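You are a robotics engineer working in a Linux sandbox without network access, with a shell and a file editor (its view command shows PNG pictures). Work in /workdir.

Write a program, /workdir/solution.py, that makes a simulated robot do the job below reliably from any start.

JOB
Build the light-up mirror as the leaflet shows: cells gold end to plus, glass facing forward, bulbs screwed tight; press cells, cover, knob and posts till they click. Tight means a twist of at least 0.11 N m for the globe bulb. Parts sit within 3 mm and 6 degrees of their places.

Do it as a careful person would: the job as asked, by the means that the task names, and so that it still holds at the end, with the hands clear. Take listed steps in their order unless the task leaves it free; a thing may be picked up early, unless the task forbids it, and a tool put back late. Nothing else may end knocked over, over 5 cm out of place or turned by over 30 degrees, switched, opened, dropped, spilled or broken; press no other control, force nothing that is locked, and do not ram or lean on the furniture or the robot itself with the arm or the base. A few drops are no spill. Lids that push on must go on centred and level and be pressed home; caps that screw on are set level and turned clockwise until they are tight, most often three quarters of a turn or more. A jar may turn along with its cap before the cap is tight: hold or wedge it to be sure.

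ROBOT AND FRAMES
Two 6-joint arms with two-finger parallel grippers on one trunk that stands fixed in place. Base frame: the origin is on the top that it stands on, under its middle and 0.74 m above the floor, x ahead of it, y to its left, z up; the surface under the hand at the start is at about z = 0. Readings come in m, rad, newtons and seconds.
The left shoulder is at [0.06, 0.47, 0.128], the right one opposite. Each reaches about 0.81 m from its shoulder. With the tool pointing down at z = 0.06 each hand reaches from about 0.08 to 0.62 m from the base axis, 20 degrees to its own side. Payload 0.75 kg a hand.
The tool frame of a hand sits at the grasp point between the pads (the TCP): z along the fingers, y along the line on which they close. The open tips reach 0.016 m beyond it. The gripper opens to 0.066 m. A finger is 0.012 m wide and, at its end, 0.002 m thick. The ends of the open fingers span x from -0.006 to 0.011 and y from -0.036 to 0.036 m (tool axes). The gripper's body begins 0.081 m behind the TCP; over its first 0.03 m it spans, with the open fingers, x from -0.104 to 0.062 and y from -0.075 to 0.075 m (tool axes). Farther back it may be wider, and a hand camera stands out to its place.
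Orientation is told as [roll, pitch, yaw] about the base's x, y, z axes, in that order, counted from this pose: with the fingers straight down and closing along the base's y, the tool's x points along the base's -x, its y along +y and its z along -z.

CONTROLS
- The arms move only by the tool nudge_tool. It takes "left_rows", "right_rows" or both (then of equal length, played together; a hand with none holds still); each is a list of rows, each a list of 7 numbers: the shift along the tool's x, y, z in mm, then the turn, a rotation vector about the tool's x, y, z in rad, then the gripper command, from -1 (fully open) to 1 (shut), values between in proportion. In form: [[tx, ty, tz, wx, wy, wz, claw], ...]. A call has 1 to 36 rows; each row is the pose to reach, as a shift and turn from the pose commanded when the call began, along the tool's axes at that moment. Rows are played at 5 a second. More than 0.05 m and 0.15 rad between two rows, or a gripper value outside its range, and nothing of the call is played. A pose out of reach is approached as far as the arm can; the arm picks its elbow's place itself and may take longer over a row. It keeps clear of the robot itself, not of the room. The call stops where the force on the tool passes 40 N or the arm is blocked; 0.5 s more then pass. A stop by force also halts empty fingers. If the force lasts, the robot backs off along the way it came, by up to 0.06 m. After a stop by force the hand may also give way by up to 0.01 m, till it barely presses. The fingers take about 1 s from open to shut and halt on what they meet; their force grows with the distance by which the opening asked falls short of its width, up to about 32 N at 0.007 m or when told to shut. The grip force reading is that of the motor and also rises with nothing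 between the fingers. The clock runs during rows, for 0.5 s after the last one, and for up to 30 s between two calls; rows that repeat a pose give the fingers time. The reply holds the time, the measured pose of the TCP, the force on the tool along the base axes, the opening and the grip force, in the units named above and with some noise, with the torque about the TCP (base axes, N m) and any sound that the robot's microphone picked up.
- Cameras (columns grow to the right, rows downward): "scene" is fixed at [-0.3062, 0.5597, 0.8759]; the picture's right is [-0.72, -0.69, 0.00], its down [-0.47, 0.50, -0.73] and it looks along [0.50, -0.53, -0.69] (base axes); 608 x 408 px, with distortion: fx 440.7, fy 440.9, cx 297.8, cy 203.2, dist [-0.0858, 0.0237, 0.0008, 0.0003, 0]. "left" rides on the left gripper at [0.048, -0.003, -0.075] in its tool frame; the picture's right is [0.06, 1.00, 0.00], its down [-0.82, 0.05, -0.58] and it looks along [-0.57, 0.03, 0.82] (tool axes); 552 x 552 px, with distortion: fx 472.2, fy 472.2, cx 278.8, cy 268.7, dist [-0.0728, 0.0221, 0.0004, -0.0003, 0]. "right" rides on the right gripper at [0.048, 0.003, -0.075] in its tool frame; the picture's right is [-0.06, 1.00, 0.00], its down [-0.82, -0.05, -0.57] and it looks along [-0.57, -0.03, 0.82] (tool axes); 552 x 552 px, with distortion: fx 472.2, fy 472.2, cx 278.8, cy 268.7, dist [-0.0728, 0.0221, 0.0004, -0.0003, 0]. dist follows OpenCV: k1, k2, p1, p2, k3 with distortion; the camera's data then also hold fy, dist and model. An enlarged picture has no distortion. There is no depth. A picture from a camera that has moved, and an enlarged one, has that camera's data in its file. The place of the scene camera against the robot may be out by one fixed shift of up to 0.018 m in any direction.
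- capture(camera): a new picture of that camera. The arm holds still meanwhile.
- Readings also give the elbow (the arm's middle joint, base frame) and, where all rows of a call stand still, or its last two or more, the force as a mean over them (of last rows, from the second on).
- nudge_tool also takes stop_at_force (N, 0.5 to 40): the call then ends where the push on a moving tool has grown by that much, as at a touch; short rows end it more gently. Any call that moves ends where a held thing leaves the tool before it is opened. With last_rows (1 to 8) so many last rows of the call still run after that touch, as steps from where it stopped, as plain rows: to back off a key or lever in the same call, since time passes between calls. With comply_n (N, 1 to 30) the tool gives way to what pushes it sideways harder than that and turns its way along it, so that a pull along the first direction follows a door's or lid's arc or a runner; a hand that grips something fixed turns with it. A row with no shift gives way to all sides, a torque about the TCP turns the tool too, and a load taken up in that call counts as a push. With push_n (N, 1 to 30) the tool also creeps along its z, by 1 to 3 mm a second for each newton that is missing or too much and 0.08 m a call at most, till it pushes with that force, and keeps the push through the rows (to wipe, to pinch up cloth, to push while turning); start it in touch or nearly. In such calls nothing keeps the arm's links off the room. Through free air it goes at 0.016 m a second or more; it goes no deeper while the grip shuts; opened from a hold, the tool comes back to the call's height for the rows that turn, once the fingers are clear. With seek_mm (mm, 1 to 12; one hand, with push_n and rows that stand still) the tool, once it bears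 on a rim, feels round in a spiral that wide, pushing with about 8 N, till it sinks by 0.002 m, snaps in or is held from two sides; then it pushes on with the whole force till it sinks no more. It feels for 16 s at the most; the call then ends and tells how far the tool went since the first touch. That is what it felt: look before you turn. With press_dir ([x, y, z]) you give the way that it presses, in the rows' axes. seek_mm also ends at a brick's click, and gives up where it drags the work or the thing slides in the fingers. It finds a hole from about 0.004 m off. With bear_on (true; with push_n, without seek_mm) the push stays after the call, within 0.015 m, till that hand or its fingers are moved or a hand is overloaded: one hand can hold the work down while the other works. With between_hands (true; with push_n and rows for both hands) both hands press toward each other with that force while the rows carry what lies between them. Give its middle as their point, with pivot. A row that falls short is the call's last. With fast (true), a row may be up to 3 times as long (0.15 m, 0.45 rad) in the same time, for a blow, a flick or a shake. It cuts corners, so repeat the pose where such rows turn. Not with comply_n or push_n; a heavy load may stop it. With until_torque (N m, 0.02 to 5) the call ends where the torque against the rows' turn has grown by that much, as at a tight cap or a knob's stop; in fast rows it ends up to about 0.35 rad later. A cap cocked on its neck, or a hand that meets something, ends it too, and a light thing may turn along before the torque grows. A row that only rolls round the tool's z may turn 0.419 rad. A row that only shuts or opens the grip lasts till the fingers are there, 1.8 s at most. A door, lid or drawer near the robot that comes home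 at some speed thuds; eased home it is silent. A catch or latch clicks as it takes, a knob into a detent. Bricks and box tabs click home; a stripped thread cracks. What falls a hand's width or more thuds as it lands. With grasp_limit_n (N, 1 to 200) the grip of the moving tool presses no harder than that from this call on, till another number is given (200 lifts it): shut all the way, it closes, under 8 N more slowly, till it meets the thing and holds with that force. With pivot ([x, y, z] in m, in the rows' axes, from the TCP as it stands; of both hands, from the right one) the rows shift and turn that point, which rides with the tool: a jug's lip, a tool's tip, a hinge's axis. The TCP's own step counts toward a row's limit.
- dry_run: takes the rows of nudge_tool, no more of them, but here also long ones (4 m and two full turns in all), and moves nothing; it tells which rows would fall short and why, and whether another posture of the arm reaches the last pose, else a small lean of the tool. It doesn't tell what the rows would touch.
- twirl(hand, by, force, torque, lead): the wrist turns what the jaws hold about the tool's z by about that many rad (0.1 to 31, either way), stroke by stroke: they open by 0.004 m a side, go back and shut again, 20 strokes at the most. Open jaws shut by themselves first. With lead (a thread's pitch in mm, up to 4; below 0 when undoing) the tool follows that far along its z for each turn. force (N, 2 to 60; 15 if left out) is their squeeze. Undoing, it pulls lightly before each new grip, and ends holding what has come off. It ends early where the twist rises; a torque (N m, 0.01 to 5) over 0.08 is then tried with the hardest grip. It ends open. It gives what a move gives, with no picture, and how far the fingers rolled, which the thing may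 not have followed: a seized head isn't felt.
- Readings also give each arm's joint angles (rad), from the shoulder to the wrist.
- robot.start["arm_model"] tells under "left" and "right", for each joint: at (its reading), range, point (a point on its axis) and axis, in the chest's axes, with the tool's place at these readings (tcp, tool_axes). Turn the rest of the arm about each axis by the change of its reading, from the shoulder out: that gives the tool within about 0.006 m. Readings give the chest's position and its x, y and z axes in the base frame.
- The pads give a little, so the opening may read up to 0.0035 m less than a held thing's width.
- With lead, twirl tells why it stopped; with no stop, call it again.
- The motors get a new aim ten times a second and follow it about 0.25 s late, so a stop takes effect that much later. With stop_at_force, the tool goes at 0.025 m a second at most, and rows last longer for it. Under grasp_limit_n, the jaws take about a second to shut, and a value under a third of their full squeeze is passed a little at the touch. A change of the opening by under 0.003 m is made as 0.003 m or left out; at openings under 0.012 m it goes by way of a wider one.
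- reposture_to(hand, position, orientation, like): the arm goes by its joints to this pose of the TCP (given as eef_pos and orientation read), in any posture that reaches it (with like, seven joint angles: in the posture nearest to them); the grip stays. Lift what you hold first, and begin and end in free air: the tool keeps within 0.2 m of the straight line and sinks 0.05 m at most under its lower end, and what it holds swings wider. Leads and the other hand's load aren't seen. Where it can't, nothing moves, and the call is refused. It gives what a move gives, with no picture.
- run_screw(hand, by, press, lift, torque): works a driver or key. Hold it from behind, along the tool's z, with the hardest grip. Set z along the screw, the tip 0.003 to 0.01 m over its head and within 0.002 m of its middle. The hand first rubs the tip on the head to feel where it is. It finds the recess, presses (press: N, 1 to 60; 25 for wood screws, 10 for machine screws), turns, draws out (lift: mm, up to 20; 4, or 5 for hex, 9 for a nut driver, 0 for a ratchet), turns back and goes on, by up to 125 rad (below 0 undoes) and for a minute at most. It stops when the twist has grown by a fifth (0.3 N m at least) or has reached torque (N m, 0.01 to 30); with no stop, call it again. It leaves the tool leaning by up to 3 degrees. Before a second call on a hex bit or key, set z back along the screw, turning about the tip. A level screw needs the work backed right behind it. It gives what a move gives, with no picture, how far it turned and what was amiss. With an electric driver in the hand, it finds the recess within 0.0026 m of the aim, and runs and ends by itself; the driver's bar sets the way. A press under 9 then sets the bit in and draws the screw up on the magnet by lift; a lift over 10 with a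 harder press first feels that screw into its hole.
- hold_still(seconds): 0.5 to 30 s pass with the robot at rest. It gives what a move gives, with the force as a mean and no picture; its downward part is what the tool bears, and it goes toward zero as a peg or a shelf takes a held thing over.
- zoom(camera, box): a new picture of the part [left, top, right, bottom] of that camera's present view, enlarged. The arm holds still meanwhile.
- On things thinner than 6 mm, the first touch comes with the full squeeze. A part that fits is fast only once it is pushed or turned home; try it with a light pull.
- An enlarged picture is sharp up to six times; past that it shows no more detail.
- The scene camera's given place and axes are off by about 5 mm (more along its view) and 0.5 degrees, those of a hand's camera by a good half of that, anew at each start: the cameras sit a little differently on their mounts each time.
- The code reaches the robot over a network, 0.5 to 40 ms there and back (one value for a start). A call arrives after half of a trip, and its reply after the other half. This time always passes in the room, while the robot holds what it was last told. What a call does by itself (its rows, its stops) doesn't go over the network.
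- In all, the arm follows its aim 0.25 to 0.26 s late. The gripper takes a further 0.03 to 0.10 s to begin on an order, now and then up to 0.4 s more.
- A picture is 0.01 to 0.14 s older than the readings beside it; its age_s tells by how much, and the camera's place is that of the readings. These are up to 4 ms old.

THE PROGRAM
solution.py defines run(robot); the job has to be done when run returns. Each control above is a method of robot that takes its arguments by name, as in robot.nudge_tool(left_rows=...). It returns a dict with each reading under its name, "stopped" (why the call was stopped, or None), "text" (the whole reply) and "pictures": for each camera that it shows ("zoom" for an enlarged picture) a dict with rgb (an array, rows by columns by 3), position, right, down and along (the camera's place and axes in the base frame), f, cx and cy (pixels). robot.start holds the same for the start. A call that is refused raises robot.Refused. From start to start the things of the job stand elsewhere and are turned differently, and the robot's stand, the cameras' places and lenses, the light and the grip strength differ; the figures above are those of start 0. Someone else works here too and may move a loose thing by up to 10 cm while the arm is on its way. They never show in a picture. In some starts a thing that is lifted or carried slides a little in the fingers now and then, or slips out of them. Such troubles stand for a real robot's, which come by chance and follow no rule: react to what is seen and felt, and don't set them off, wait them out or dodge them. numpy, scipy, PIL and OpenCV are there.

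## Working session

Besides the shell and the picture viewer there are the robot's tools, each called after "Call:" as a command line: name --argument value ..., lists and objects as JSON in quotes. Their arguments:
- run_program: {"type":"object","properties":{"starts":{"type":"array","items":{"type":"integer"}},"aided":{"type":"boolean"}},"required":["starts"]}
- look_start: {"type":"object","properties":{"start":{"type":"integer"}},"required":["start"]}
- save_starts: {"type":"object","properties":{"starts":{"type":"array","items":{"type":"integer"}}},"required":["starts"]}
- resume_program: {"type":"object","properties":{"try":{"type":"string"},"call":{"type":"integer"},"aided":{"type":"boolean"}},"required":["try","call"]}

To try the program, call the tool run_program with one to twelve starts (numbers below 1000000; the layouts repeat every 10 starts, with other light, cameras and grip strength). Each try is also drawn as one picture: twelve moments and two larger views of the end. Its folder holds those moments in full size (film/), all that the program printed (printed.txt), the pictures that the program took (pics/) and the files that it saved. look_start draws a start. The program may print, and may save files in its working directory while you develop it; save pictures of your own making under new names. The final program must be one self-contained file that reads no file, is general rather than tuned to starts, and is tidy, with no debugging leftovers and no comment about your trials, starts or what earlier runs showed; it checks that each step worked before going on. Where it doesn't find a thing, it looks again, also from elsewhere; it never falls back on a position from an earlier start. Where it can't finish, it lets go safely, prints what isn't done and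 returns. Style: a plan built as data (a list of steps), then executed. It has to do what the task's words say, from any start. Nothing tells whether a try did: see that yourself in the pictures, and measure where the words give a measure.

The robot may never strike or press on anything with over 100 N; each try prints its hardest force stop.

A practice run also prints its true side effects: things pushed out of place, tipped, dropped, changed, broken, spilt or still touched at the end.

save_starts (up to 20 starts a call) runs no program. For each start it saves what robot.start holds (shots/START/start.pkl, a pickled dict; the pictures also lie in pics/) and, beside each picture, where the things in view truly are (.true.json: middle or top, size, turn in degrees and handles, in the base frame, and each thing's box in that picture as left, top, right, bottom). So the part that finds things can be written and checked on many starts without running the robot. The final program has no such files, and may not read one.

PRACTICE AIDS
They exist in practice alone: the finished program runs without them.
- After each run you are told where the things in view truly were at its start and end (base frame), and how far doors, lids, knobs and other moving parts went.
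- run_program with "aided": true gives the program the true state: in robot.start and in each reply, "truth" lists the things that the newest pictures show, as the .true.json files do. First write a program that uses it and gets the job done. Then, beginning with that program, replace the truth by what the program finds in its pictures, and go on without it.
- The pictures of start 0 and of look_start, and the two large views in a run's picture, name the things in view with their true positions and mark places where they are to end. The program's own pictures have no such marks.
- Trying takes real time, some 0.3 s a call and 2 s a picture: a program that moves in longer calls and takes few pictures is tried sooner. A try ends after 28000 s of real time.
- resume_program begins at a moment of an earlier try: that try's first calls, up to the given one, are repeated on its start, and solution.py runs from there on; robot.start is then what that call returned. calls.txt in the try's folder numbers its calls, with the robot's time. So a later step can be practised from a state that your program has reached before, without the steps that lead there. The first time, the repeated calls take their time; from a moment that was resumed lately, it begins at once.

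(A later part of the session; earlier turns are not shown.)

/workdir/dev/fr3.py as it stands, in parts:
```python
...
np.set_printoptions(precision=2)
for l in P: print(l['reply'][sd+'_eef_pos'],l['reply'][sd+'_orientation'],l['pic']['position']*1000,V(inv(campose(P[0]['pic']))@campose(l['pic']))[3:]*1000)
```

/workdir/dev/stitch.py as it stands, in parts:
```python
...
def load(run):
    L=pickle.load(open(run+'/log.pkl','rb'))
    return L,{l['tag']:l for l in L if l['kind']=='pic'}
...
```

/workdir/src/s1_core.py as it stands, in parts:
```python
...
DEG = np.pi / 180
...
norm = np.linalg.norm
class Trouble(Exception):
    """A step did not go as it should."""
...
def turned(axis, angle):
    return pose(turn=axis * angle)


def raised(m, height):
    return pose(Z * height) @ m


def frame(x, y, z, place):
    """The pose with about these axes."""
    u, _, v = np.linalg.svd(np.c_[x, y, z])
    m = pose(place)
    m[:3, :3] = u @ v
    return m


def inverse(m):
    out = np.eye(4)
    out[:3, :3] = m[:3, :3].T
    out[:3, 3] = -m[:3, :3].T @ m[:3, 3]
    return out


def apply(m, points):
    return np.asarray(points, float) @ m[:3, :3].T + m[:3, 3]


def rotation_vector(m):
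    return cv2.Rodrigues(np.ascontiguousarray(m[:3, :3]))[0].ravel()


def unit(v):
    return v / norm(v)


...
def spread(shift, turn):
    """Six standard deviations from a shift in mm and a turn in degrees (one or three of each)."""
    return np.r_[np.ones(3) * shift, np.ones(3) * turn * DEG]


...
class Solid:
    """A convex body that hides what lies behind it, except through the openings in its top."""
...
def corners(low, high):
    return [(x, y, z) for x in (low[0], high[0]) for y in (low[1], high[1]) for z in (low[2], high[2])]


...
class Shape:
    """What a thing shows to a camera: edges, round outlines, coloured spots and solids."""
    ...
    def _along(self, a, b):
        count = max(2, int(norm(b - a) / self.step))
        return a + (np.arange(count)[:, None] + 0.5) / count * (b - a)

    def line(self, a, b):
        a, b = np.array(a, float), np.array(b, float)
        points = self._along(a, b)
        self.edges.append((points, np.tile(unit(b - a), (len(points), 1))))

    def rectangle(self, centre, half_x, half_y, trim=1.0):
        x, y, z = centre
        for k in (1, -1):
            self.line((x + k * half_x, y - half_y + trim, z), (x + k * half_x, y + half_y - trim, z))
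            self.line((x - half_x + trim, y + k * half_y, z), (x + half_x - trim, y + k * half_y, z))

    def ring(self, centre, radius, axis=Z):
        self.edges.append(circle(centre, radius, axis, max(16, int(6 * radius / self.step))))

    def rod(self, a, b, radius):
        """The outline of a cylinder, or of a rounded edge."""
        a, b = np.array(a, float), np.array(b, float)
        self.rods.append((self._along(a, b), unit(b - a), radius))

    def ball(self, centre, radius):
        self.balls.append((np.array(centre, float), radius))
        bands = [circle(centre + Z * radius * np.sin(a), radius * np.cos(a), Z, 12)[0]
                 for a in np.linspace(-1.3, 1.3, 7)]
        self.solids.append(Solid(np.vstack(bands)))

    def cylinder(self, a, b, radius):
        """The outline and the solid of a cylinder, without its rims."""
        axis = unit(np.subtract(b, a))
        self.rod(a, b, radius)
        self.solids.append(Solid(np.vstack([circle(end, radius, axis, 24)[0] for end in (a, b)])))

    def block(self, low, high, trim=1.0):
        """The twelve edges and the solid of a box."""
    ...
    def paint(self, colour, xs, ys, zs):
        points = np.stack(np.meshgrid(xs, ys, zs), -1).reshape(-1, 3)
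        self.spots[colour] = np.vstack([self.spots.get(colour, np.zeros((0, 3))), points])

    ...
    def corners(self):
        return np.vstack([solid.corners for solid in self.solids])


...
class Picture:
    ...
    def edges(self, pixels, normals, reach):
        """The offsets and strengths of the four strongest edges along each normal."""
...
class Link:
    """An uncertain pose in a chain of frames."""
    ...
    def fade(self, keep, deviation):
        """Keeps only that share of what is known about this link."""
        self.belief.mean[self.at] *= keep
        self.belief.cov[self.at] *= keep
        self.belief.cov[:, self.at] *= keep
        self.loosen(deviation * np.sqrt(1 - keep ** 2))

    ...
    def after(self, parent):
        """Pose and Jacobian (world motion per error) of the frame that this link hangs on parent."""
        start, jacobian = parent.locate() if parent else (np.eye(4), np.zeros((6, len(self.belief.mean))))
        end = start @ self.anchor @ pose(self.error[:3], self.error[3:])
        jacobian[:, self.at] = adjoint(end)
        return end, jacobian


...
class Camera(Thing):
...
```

View /workdir/m1.png

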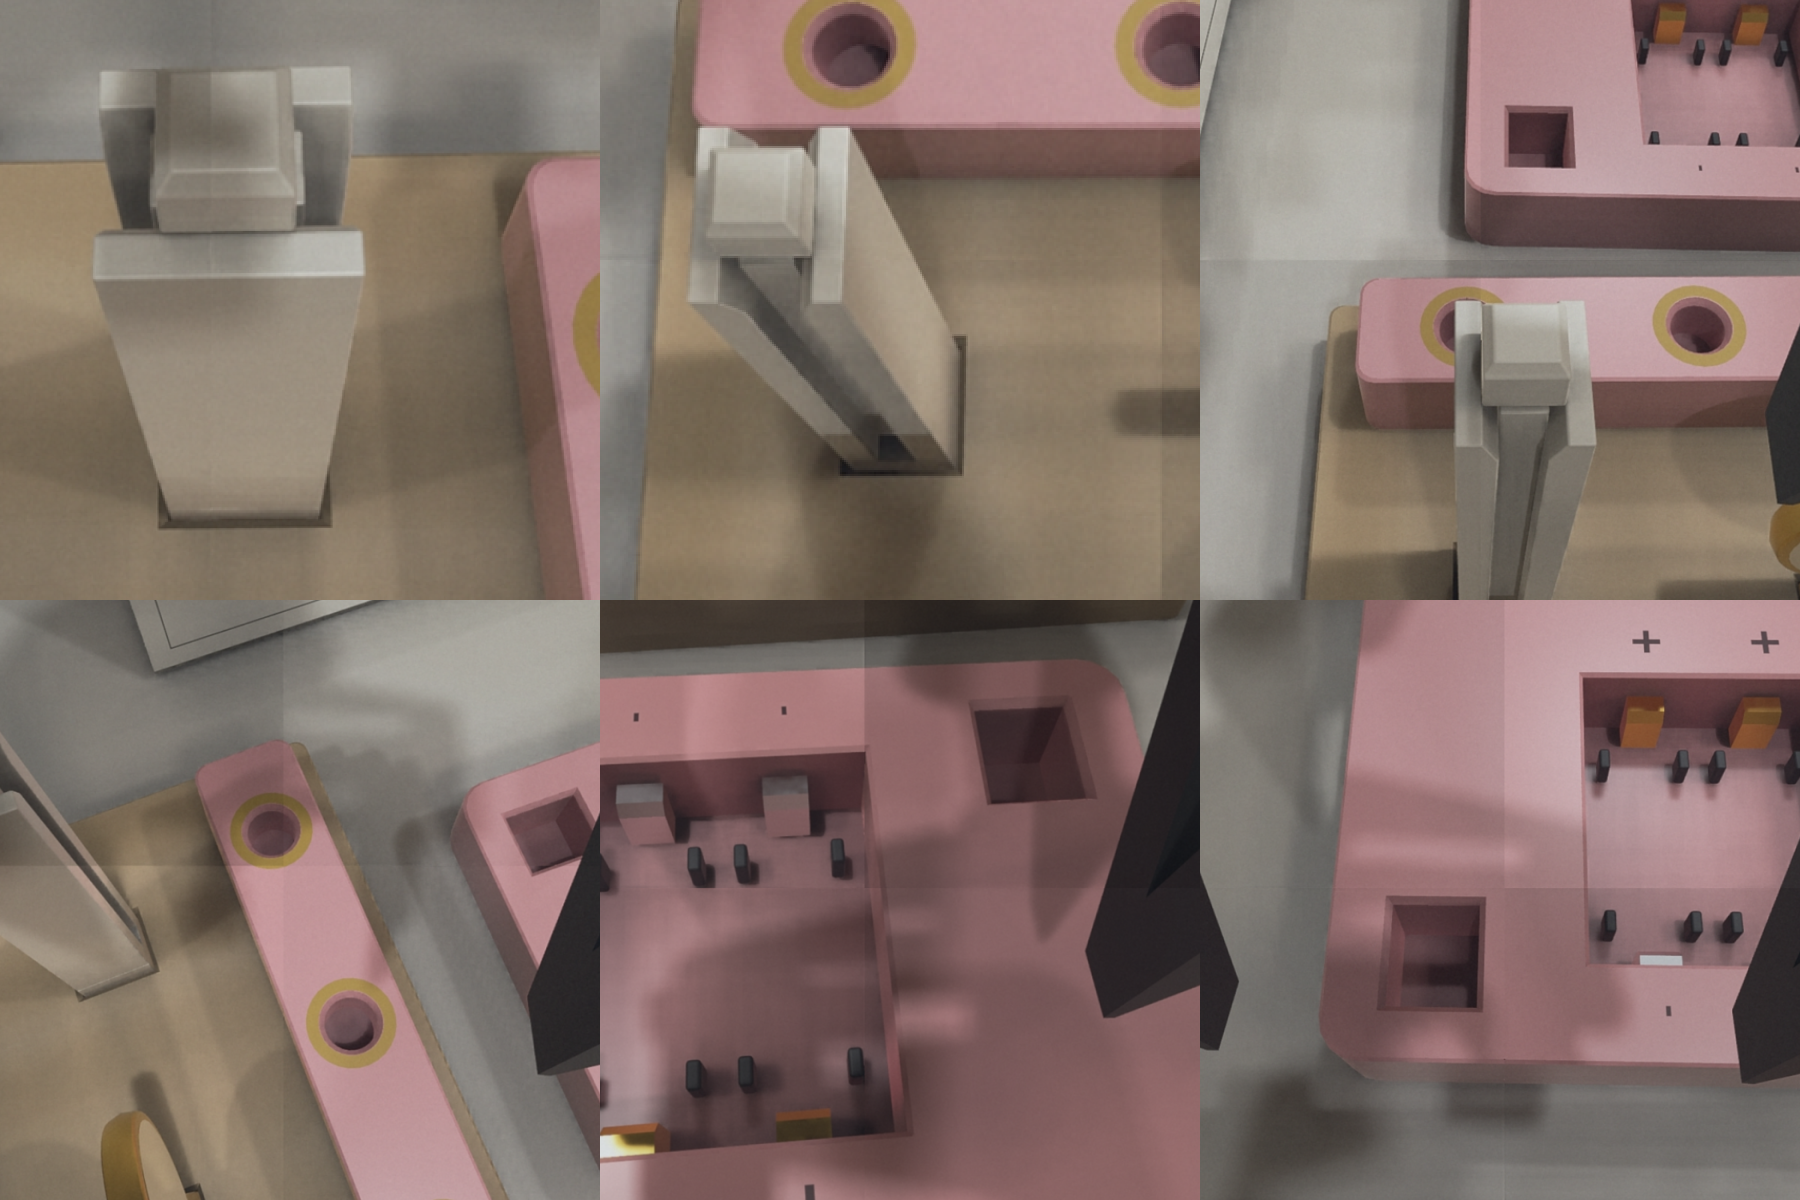

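```bash
cd /workdir; sed -i 's/count = max(2, int(norm(b - a) \/ self.step))/count = max(2, int(norm(b - a) \/ self.step + 0.37))/' src/s1_core.py
cat > src/s2_kit.py <<'E'


# ---------------------------------------------------------------- the kit
# A part's frame has the axes of the finished mirror: x to its back, y to the left, z up.

def slab(shape, half_x, half_y, top, rounding, openings=()):
    """A plate with rounded corners and softened edges."""
    outline = []
    for k in (1, -1):
        x, y = half_x - rounding - 1, half_y - rounding - 1
        shape.rod((k * (half_x - 1), -y, top - 1), (k * (half_x - 1), y, top - 1), 1)
        shape.rod((-x, k * (half_y - 1), top - 1), (x, k * (half_y - 1), top - 1), 1)
        for j in (1, -1):
            centre = np.array([k * (half_x - rounding), j * (half_y - rounding), 0])
            outline += [centre + rounding * np.array([k * np.cos(a), j * np.sin(a), 0]) for a in np.arange(4) * 30 * DEG]
    shape.rectangle((0, 0, 0.3), half_x - 0.2, half_y - 0.2, rounding + 1)
    shape.solids.append(Solid(outline + [p + Z * top for p in outline], openings))


def plinth_shape():
    s = Shape(2.0)
    bay, holes = (-25, 62, 34, 40), [(45, 100, 10.3, 12.3), (45, -100, 10.3, 12.3), (-30, -92, 3.3, 6.3)]
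    slab(s, 70, 125, 30, 10, [(x, y, a + 1.5, b + 1.5) for x, y, a, b in [bay] + holes])
    for (x, y, a, b), wide, deep in [(bay, 1, 1)] + [(hole, 1.5, 2) for hole in holes]:
        s.rectangle((x, y, 30 - deep), a, b)
        s.rectangle((x, y, 30), a + wide, b + wide)
    for x in (-40.5, -9.5):
        for side in (0.75, -0.75):
            for k in (1, -1):
                s.line((x + side, 11 + k, 30), (x + side, 11 + 4 * k, 30))
                s.line((x + k, 11 + side, 30), (x + 4 * k, 11 + side, 30))
    s.rod((-30, -30, 32), (-30, -30, 40), 3)
    s.paint("pink", (-64, -45, -15, 20, 64), np.linspace(-116, 0, 6), 30.2)
    s.paint("pink", (-64, 22, 64), np.linspace(20, 116, 5), 30.2)
    return s


def tray_shape(half_x=135, half_y=90, top=22, rounding=5):
    s = Shape(2.5)
    slab(s, half_x, half_y, top, rounding)
    s.paint("wood", np.linspace(8 - half_x, half_x - 8, 10), np.linspace(5 - half_y, half_y - 5, 6), top + 0.2)
    return s


def cell_shape(radius=9, minus=32.5, band=-12.5, plus=-31.2):
    s = Shape()
    s.cylinder((0, plus, 0), (0, minus, 0), radius)
    for y, inset in ((minus, 0.3), (band, 0), (plus, 0.3)):
        s.ring((0, y, 0), radius - inset, Y)
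    for angle in np.arange(8) * 45 * DEG:
        x, z = 9.1 * np.cos(angle), 9.1 * np.sin(angle)
        s.paint("blue", x, np.linspace(-8, 28, 5), z)
        s.paint("gold", x, (-27, -22, -17), z)
    return s


def cover_shape(half_x=37, half_y=43, under=7, top=10, grip_x=6, grip_y=15, height=22):
    s = Shape()
    s.block((-half_x, -half_y, under), (half_x, half_y, top), 2)
    s.block((-grip_x, -grip_y, top), (grip_x, grip_y, height), 1.5)
    s.block((-33.7, -39.7, 0), (33.7, 39.7, under + 1), 2)
    s.paint("white", (-30, -18, 18, 30), (-35, -12, 12, 35), top + 0.2)
    return s


def knob_shape(radius=13, height=17, rim=12.5):
    s = Shape(1.2)
    s.cylinder((0, 0, 0), (0, 0, height), radius)
    s.ring((0, 0, 0.2), radius)
    s.ring((0, 0, height - 0.4), rim)
    s.paint("gold", (-7, 0, 7), (-7, 0, 7), height + 0.2)
    for angle in np.arange(12) * 30 * DEG:
        s.paint("gold", 13.1 * np.cos(angle), 13.1 * np.sin(angle), (5, 12))
    return s


def post_shape(shoulder=143, peg=6, height=155, groove=3.5, mouth=6, chamfer=1.5, foot=0):
    s = Shape(1.8)
    s.solids.append(Solid(corners((-10, -12, 0), (10, 12, shoulder))))
    s.block((-peg, -peg, shoulder - 1), (peg, peg, height - chamfer))
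    s.rectangle((0, 0, height), peg - chamfer, peg - chamfer)
    s.rectangle((0, 0, foot), 10, 12)
    for k in (1, -1):
        for x in (10, mouth):
            s.line((k * x, -11, shoulder), (k * x, 11, shoulder))
        for y in (12, -12):
            s.line((k * 10, y, 3), (k * 10, y, shoulder - 1))
            s.line((k * groove, y, 28), (k * groove, y, shoulder - 12))
            s.line((k * mouth, y, shoulder), (k * 10, y, shoulder))
    s.paint("white", (-10.1, 10.1), (-6, 6), np.linspace(70, 135, 5))
    return s


def mirror_shape(half_x=3, half_y=92, height=119):
    s = Shape(2.0)
    s.block((-half_x, -half_y, 0), (half_x, half_y, height))
    return s


def rail_shape(top=30, pitch=60, outer=12, inner=8.5, rounding=5):
    s = Shape(2.0)
    slab(s, 16, 122, top, rounding)
    for y in pitch * np.array([-1.5, -0.5, 0.5, 1.5]):
        s.ring((0, y, top + 0.1), outer)
        s.ring((0, y, top + 0.1), inner)
    s.paint("pink", (-10, 10), (-113, -60, 0, 60, 113), top + 0.2)
    s.paint("pink", (-16.1, 16.1), np.linspace(-105, 105, 8), 15)
    return s


def bulb_shape(centre=40.5, radius=16.5, stem=6.5, neck=20, foot=1):
    s = Shape(1.2)
    s.ball((0, 0, centre), radius)
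    s.cylinder((0, 0, foot), (0, 0, neck), stem)
    s.ring((0, 0, foot), stem)
    s.paint("white", (-7, 0, 7), (-7, 0, 7), centre + radius)
    return s


def magnifier_shape(centre=70, radius=28, half=4, glass=25, stem_x=3, stem_y=6):
    s = Shape()
    s.cylinder((-half, 0, centre), (half, 0, centre), radius)
    for x in (half, -half):
        s.ring((x * 0.9, 0, centre), radius - 0.2, X)
    s.ring((-half, 0, centre), glass, X)
    s.block((-stem_x, -stem_y, 0), (stem_x, stem_y, centre - radius + 1))
    for angle in np.arange(16) * 22.5 * DEG:
        s.paint("gold", 0, 28.2 * np.cos(angle), centre + 28.2 * np.sin(angle))
    return s


def finger_shape(opening):
    """The edges of a hand's fingers that its own camera sees, in the tool frame."""
    s = Shape(0.8)
    for k in (1, -1):
        def point(x, y, z):
            return x, k * (opening / 2 + y), z
        s.line(point(7.7, 0, 14.8), point(-0.5, 0, 14.9))
        s.line(point(-2.2, 0.2, 13.1), point(-23.3, 6.0, -45))
        s.line(point(8.3, 3.45, 13.3), point(14.0, 15.8, -15))
    return s
E
cat > src/s3_arm.py <<'E'


# ---------------------------------------------------------------- arms

JOINTS = [0, 1, 3, 4, 5, 6]
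STIFFNESS = np.array([43, 265, 227, 10, 37, 10]) * 1000.0       # N mm per rad
SLACK = np.array([1.2, 1.2, 1.5, 4, 4, 4]) / 1000               # joint errors that change with the posture
OPEN = 66.0
FINGERS_DOWN = turned(Y, np.pi)
FINGER = [(x, y, 16) for x in (-2.5, 9.7) for y in (-0.8, 3.8)] + [(x, y, -15) for x in (-14, 17) for y in (0, 17)] \
    + [(x, y, z) for x in (-28, 31) for y in (2, 27) for z in (-48, -80)]
FINGER_BALLS = np.array([(3.5, 2, 11, 4.5), (3, 4, 3, 7), (2, 8, -12, 11), (-9, 12, -32, 13), (11, 12, -32, 13),
                         (-15, 14, -55, 15), (17, 14, -55, 15)])
HAND_BALLS = np.array([(x, y, -92, 17) for x in (-9, 9) for y in (-62, -37, -12, 12, 37, 62)]
                      + [(48, 0, -78, 15), (-78, 14, -122, 30), (-78, -14, -122, 30), (0, 0, -130, 36), (0, 0, -180, 40)])


def pointing(place, heading, lean=0.0):
    """A tool pose whose camera looks towards heading and whose fingers lean that way (degrees)."""
    return pose(place, Z * heading * DEG) @ turned(Y, -lean * DEG) @ FINGERS_DOWN


def reading(reply, side):
    roll, pitch, yaw = reply[side + "_orientation"]
    place = np.array(reply[side + "_eef_pos"]) * 1000
    return pose(place, Z * yaw) @ turned(Y, pitch) @ turned(X, roll) @ FINGERS_DOWN


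class Arm:
    """One arm. Poses are true poses of the tool, as far as they are known; joints are as the motors read."""

    def __init__(self, cell, side):
        start, belief = cell.robot.start, cell.belief
        model, chest = start["arm_model"][side], np.array(start["chest position"]) * 1000
        self.cell, self.side = cell, side
        self.home, self.limits = np.array(model["at"])[JOINTS], np.array(model["range"])[JOINTS]
        self.pivots = np.array(model["point"])[JOINTS] * 1000 + chest
        self.axes = np.array([unit(axis) for axis in np.array(model["axis"])[JOINTS]])
        self.tool = frame(*model["tool_axes"], np.array(model["tcp"]) * 1000 + chest)
        self.base = Link(belief, np.eye(4), spread((3, 3, 2), (0.5, 0.5, 0.7)))
        self.offsets = Link(belief, np.eye(4), np.array([1, 1, 1, 3, 3, 3]) * DEG)
        self.slack = Link(belief, np.eye(4), SLACK)
        self.camera = Camera(belief, side, start["pictures"][side], self, reading(start, side), spread(2, 0.4))
        self.joints = self.home
        self.read(start)
        self.aim, self.lag, self.command = self.joints, np.zeros(6), None
        self.drag = np.array([[-3, -26, -9, -3, -4, -3], [3, 0, 5, 3, 4, 3]]) / 1000
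        self.opening, self.held = OPEN, None

    # kinematics

    def _chain(self, joints):
        """The tool's pose, and a point on and the axis of each joint."""
        m, pivots, axes = np.eye(4), [], []
        for pivot, axis, angle in zip(self.pivots, self.axes, joints - self.home):
            pivots.append(apply(m, pivot))
            axes.append(m[:3, :3] @ axis)
            step = turned(axis, angle)
            step[:3, 3] = pivot - step[:3, :3] @ pivot
            m = m @ step
        return m @ self.tool, np.array(pivots), np.array(axes)

    def _invert(self, goal, joints):
        for _ in range(25):
            m, pivots, axes = self._chain(joints)
            miss = np.r_[goal[:3, 3] - m[:3, 3], rotation_vector(goal @ inverse(m))]
            if norm(miss[:3]) < 0.01 and norm(miss[3:]) < 5e-5:
                return joints
            step = np.linalg.lstsq(np.c_[np.cross(axes, m[:3, 3] - pivots), axes].T, miss, rcond=None)[0]
            joints = joints + step * min(1, 0.4 / abs(step).max())
        return None

    def _true_chain(self, joints):
        base = pose(self.base.error[:3], self.base.error[3:])
        m, pivots, axes = self._chain(joints + self.offsets.error + self.slack.error)
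        return base @ m, apply(base, pivots), axes @ base[:3, :3].T

    def locate(self):
        m, pivots, axes = self._true_chain(self.joints)
        jacobian = self.base.after(None)[1]
        jacobian[:, self.offsets.at] = jacobian[:, self.slack.at] = np.c_[np.cross(pivots, axes), axes].T
        return m, jacobian

    @property
    def pose(self):
        return self._true_chain(self.joints)[0]

    def solve(self, goal, near=None, margin=0.04):
        """The joints that truly put the tool at goal, or None."""
        error = self.offsets.error + self.slack.error
        if near is None:
            bearing = np.arctan2(*(goal[:2, 3] - self.pivots[0, :2])[::-1])
            sideways = pose(turn=-Z * bearing)[:3, :3] @ goal[:3, 1]
            near = np.array([-bearing, 0, 1.8, 0, 1.3, np.arctan2(-sideways[0], sideways[1]) - 0.0])
            near[0] *= -self.axes[0, 2] * -1
        joints = self._invert(inverse(pose(self.base.error[:3], self.base.error[3:])) @ goal, near + error)
        if joints is None:
            return None
        joints = joints - error
        inside = (joints > self.limits[:, 0] + margin) & (joints < self.limits[:, 1] - margin)
        return joints if inside.all() and joints[4] > 0.2 and joints[2] > 0.15 else None

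    # the room that it takes

    def balls(self, joints, opening=None):
        """Balls (centre, radius) that enclose the fingers, the rest of the hand and the arm."""
        m, pivots, _ = self._true_chain(joints)
        half = (self.width if opening is None else opening) / 2
        hand = np.vstack([(FINGER_BALLS + (0, half, 0, 0)) * (1, k, 1, 1) for k in (1, -1)] + [HAND_BALLS])
        limbs = [np.linspace(pivots[a], pivots[b], 6) for a, b in ((1, 2), (2, 4))]
        return np.vstack([np.c_[apply(m, hand[:, :3]), hand[:, 3]], np.c_[np.vstack(limbs), np.full(12, 42)]])

    def bodies(self, camera):
        """What of this arm may stand in a camera's way, as poses with solids."""
        m = self.pose
        bodies = [(m @ pose(Y * k * self.width / 2), [solid]) for k, solid in zip((1, -1), FINGER_SOLIDS)]
        if camera is not self.camera:
            _, pivots, _ = self._true_chain(self.joints)
            limbs = [Solid(np.vstack([p + corners([-38] * 3, [38] * 3) for p in pivots[[a, b]]])) for a, b in ((1, 2), (2, 4))]
            bodies += [(m, HAND_SOLIDS), (np.eye(4), limbs)]
        return bodies

    # moving

    def read(self, reply):
        joints = np.array(reply[self.side + "_joint angles"])[JOINTS]
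        finer = self._invert(reading(reply, self.side), joints)
        joints = finer if finer is not None and abs(finer - joints).max() < 0.02 else joints
        self.slack.fade(np.exp(-norm(joints - self.joints) / 0.7), SLACK)
        self.joints, self.width = joints, reply[self.side + "_width"] * 1000

    def synchronise(self):
        """Makes the commanded pose known, in free air."""
        m = self._chain(self.joints)[0]
        r = (m @ FINGERS_DOWN)[:3, :3]
        angles = [np.arctan2(r[2, 1], r[2, 2]), -np.arcsin(r[2, 0]), np.arctan2(r[1, 0], r[0, 0])]
        self.aim, self.lag = self.joints, np.zeros(6)
        self.cell.call("reposture_to", hand=self.side, position=list(m[:3, 3] / 1000), orientation=angles,
                       like=list(np.insert(self.joints, 2, 0)))
        self.command = m

    def _drag(self, joints):
        """How far the command must lead each joint against friction, going down and going up."""
        pivots = self._chain(joints)[1]
        return self.drag * (1, norm((pivots[4] - pivots[1])[:2]) / 400, 1, 1, 1, 1)

    def play(self, path, push=None, at=None):
        """Plays one row for each set of joints, leading them by their friction. With push, the command leads
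        them further, so that the hand bears down with those newtons on the point at."""
        commands, last = [], self.command
        for k, joints in enumerate(path):
            self.lag = np.clip(self.lag + 10 * (joints - self.aim), *self._drag(joints))
            self.aim, lead = joints, self.lag
            if push is not None:
                _, pivots, axes = self._true_chain(joints)
                lead = lead - push[k] * np.cross(axes, at - pivots)[:, 2] / STIFFNESS
            command = self._chain(np.clip(joints + lead, *(self.limits + (0.012, -0.012)).T))[0]
            step = inverse(last) @ command
            count = int(max(norm(step[:3, 3]) / 48, norm(rotation_vector(step)) / 0.145)) + 1
            commands += [last @ pose(step[:3, 3] * i / count, rotation_vector(step) * i / count) for i in range(1, count + 1)]
            last = command
        for first in range(0, len(commands), 36):
            steps = [inverse(self.command) @ command for command in commands[first:first + 36]]
            rows = [[*map(float, np.r_[s[:3, 3], rotation_vector(s)]), 1 - self.opening / 33] for s in steps]
            reply = self.cell.call("nudge_tool", **{self.side + "_rows": rows})
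            self.command = self.command @ steps[-1]
            if reply["stopped"] or "out of reach" in reply["text"]:
                self.command, self.aim, self.lag = self._chain(self.joints)[0], self.joints, np.zeros(6)
                self.adrift = True
                return False
        return True

    def grip(self, opening):
        self.opening = float(np.clip(opening, 0, OPEN))
        for _ in range(3):
            before = self.width
            self.cell.call("nudge_tool", **{self.side + "_rows": [[0, 0, 0, 0, 0, 0, 1 - self.opening / 33]] * 2})
            if abs(self.width - self.opening) < 1.5 or abs(self.width - before) < 0.5:
                break

    def straight(self, goal, step=6.0):
        """The joints along a straight line from the present aim to goal."""
        start = self._true_chain(self.aim)[0]
        way = inverse(start) @ goal
        count = int(max(norm(way[:3, 3]) / step, norm(rotation_vector(way)) * 150 / step)) + 1
        path = [self.aim]
        for share in np.arange(1, count + 1) / count:
            path.append(self.solve(start @ pose(way[:3, 3] * share, rotation_vector(way) * share), path[-1], 0.015))
            if path[-1] is None:
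                raise Trouble(f"the {self.side} arm cannot reach")
        return path[1:]

    def slide(self, goal, step=6.0):
        path = self.straight(goal, step)
        return self.play(path + path[-1:])

    def settle(self, goal, sway=0.02):
        """Comes to rest at goal from a little above, with every joint turning the way it will on going down,
        and learns from the miss how the friction holds the joints back."""
        joints, above = self.solve(goal, self.aim, 0.02), self.solve(raised(goal, 10), self.aim, 0.0)
        if joints is None or above is None:
            raise Trouble(f"the {self.side} arm cannot reach")
        back = 1.5 * (above - joints)
        back = np.where(back < -0.002, -1, 1) * np.maximum(abs(back), sway * np.array([0.8, 0.6, 0.8, 1, 1, 1]))
        if self._true_chain(joints + back)[0][2, 3] < goal[2, 3] + 6:
            back += above - joints
        start = np.clip(joints + back, *(self.limits + (0.012, -0.012)).T)
        path = list(np.linspace(self.aim, start, 4)[1:]) + list(np.linspace(start, joints, 8)) + [joints]
        if self.play(path):
            way = (back < 0).astype(int), np.arange(6)
            scale = self._drag(np.array(joints))[0] / self.drag[0]
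            self.drag[way] += np.clip(0.7 * (joints - self.joints) / scale, -0.012, 0.012)
            self.drag[0] = np.minimum(self.drag[0], self.drag[1] - 0.001)

    def travel(self, goal):
        """Goes to goal through free air."""
        joints = self.solve(goal)
        if joints is None:
            raise Trouble(f"the {self.side} arm cannot reach")
        if self.adrift:
            self.synchronise()
        path, last = [], self.aim
        for stop in self.cell.route(self, joints):
            path += list(np.linspace(last, stop, int(self.span(last, stop) / 38) + 2)[1:])
            last = stop
        path[-1:] = list(np.linspace(path[-2] if len(path) > 1 else self.aim, joints, 3)[1:])
        if not self.play(path + [joints]):
            raise Trouble(f"the {self.side} arm was stopped on its way")

    def span(self, a, b):
        """About how far the hand goes between two sets of joints."""
        reach = norm((self._chain((a + b) / 2)[0][:3, 3] - self.pivots[0])[:2])
        return norm((b - a) * (reach, reach, 350, 280, 280, 280))


FINGER_SOLIDS = [Solid(np.array(FINGER) * (1, k, 1)) for k in (1, -1)]
HAND_SOLIDS = [Solid(corners(*box)) for box in (((-24, -78, -106), (24, 78, -74)), ((20, -14, -100), (66, 14, -64)),
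                                                ((-106, -34, -150), (-45, 34, -95)), ((-40, -40, -230), (40, 40, -100)))]
E
python - <<'E'
import re
s=open('/workdir/src/s3_arm.py').read()
s=s.replace("""            near = np.array([-bearing, 0, 1.8, 0, 1.3, np.arctan2(-sideways[0], sideways[1]) - 0.0])
            near[0] *= -self.axes[0, 2] * -1
""","""            near = np.array([-bearing, 0, 1.8, 0, 1.3, np.arctan2(-sideways[0], sideways[1])])
""")
s=s.replace("""        self.opening, self.held = OPEN, None
""","""        self.opening, self.adrift = OPEN, True
""").replace("""        self.command = m

""","""        self.command, self.adrift = m, False

""")
open('/workdir/src/s3_arm.py','w').write(s)
import pickle,numpy as np
L=pickle.load(open('/workdir/dev/log009.pkl','rb'))
for l in L[1:8]: print(l['side'],l['cmd'][:3,3].round(),l['q'].round(2),l['reply'][l['side']+'_orientation'])
E
```

```text
left [300. 380. 280.] [ 0.36 -0.32  1.73 -0.    1.74 -0.16] [0.004, 0.005, -0.518]
left [200. 130. 200.] [ 1.18  0.03  1.64 -0.01  1.48 -0.38] [0.009, 0.014, -1.564]
left [200. 110. 110.] [ 1.2   0.16  1.77 -0.01  1.21 -0.37] [0.012, 0.004, -1.569]
right [ 230. -260.  240.] [ 0.58 -0.52  2.1   0.43  1.28 -1.05] [-0.011, -0.512, 1.573]
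right [ 200. -160.  170.] [ 0.85 -0.4   2.41  0.97  0.65 -1.38] [-0.017, -0.864, 1.583]
left [200. 110. 110.] [ 1.2   0.16  1.77 -0.01  1.21 -0.37] [0.012, 0.007, -1.571]
right [ 200. -160.  170.] [ 0.85 -0.4   2.41  0.97  0.65 -1.38] [-0.017, -0.864, 1.583]
```

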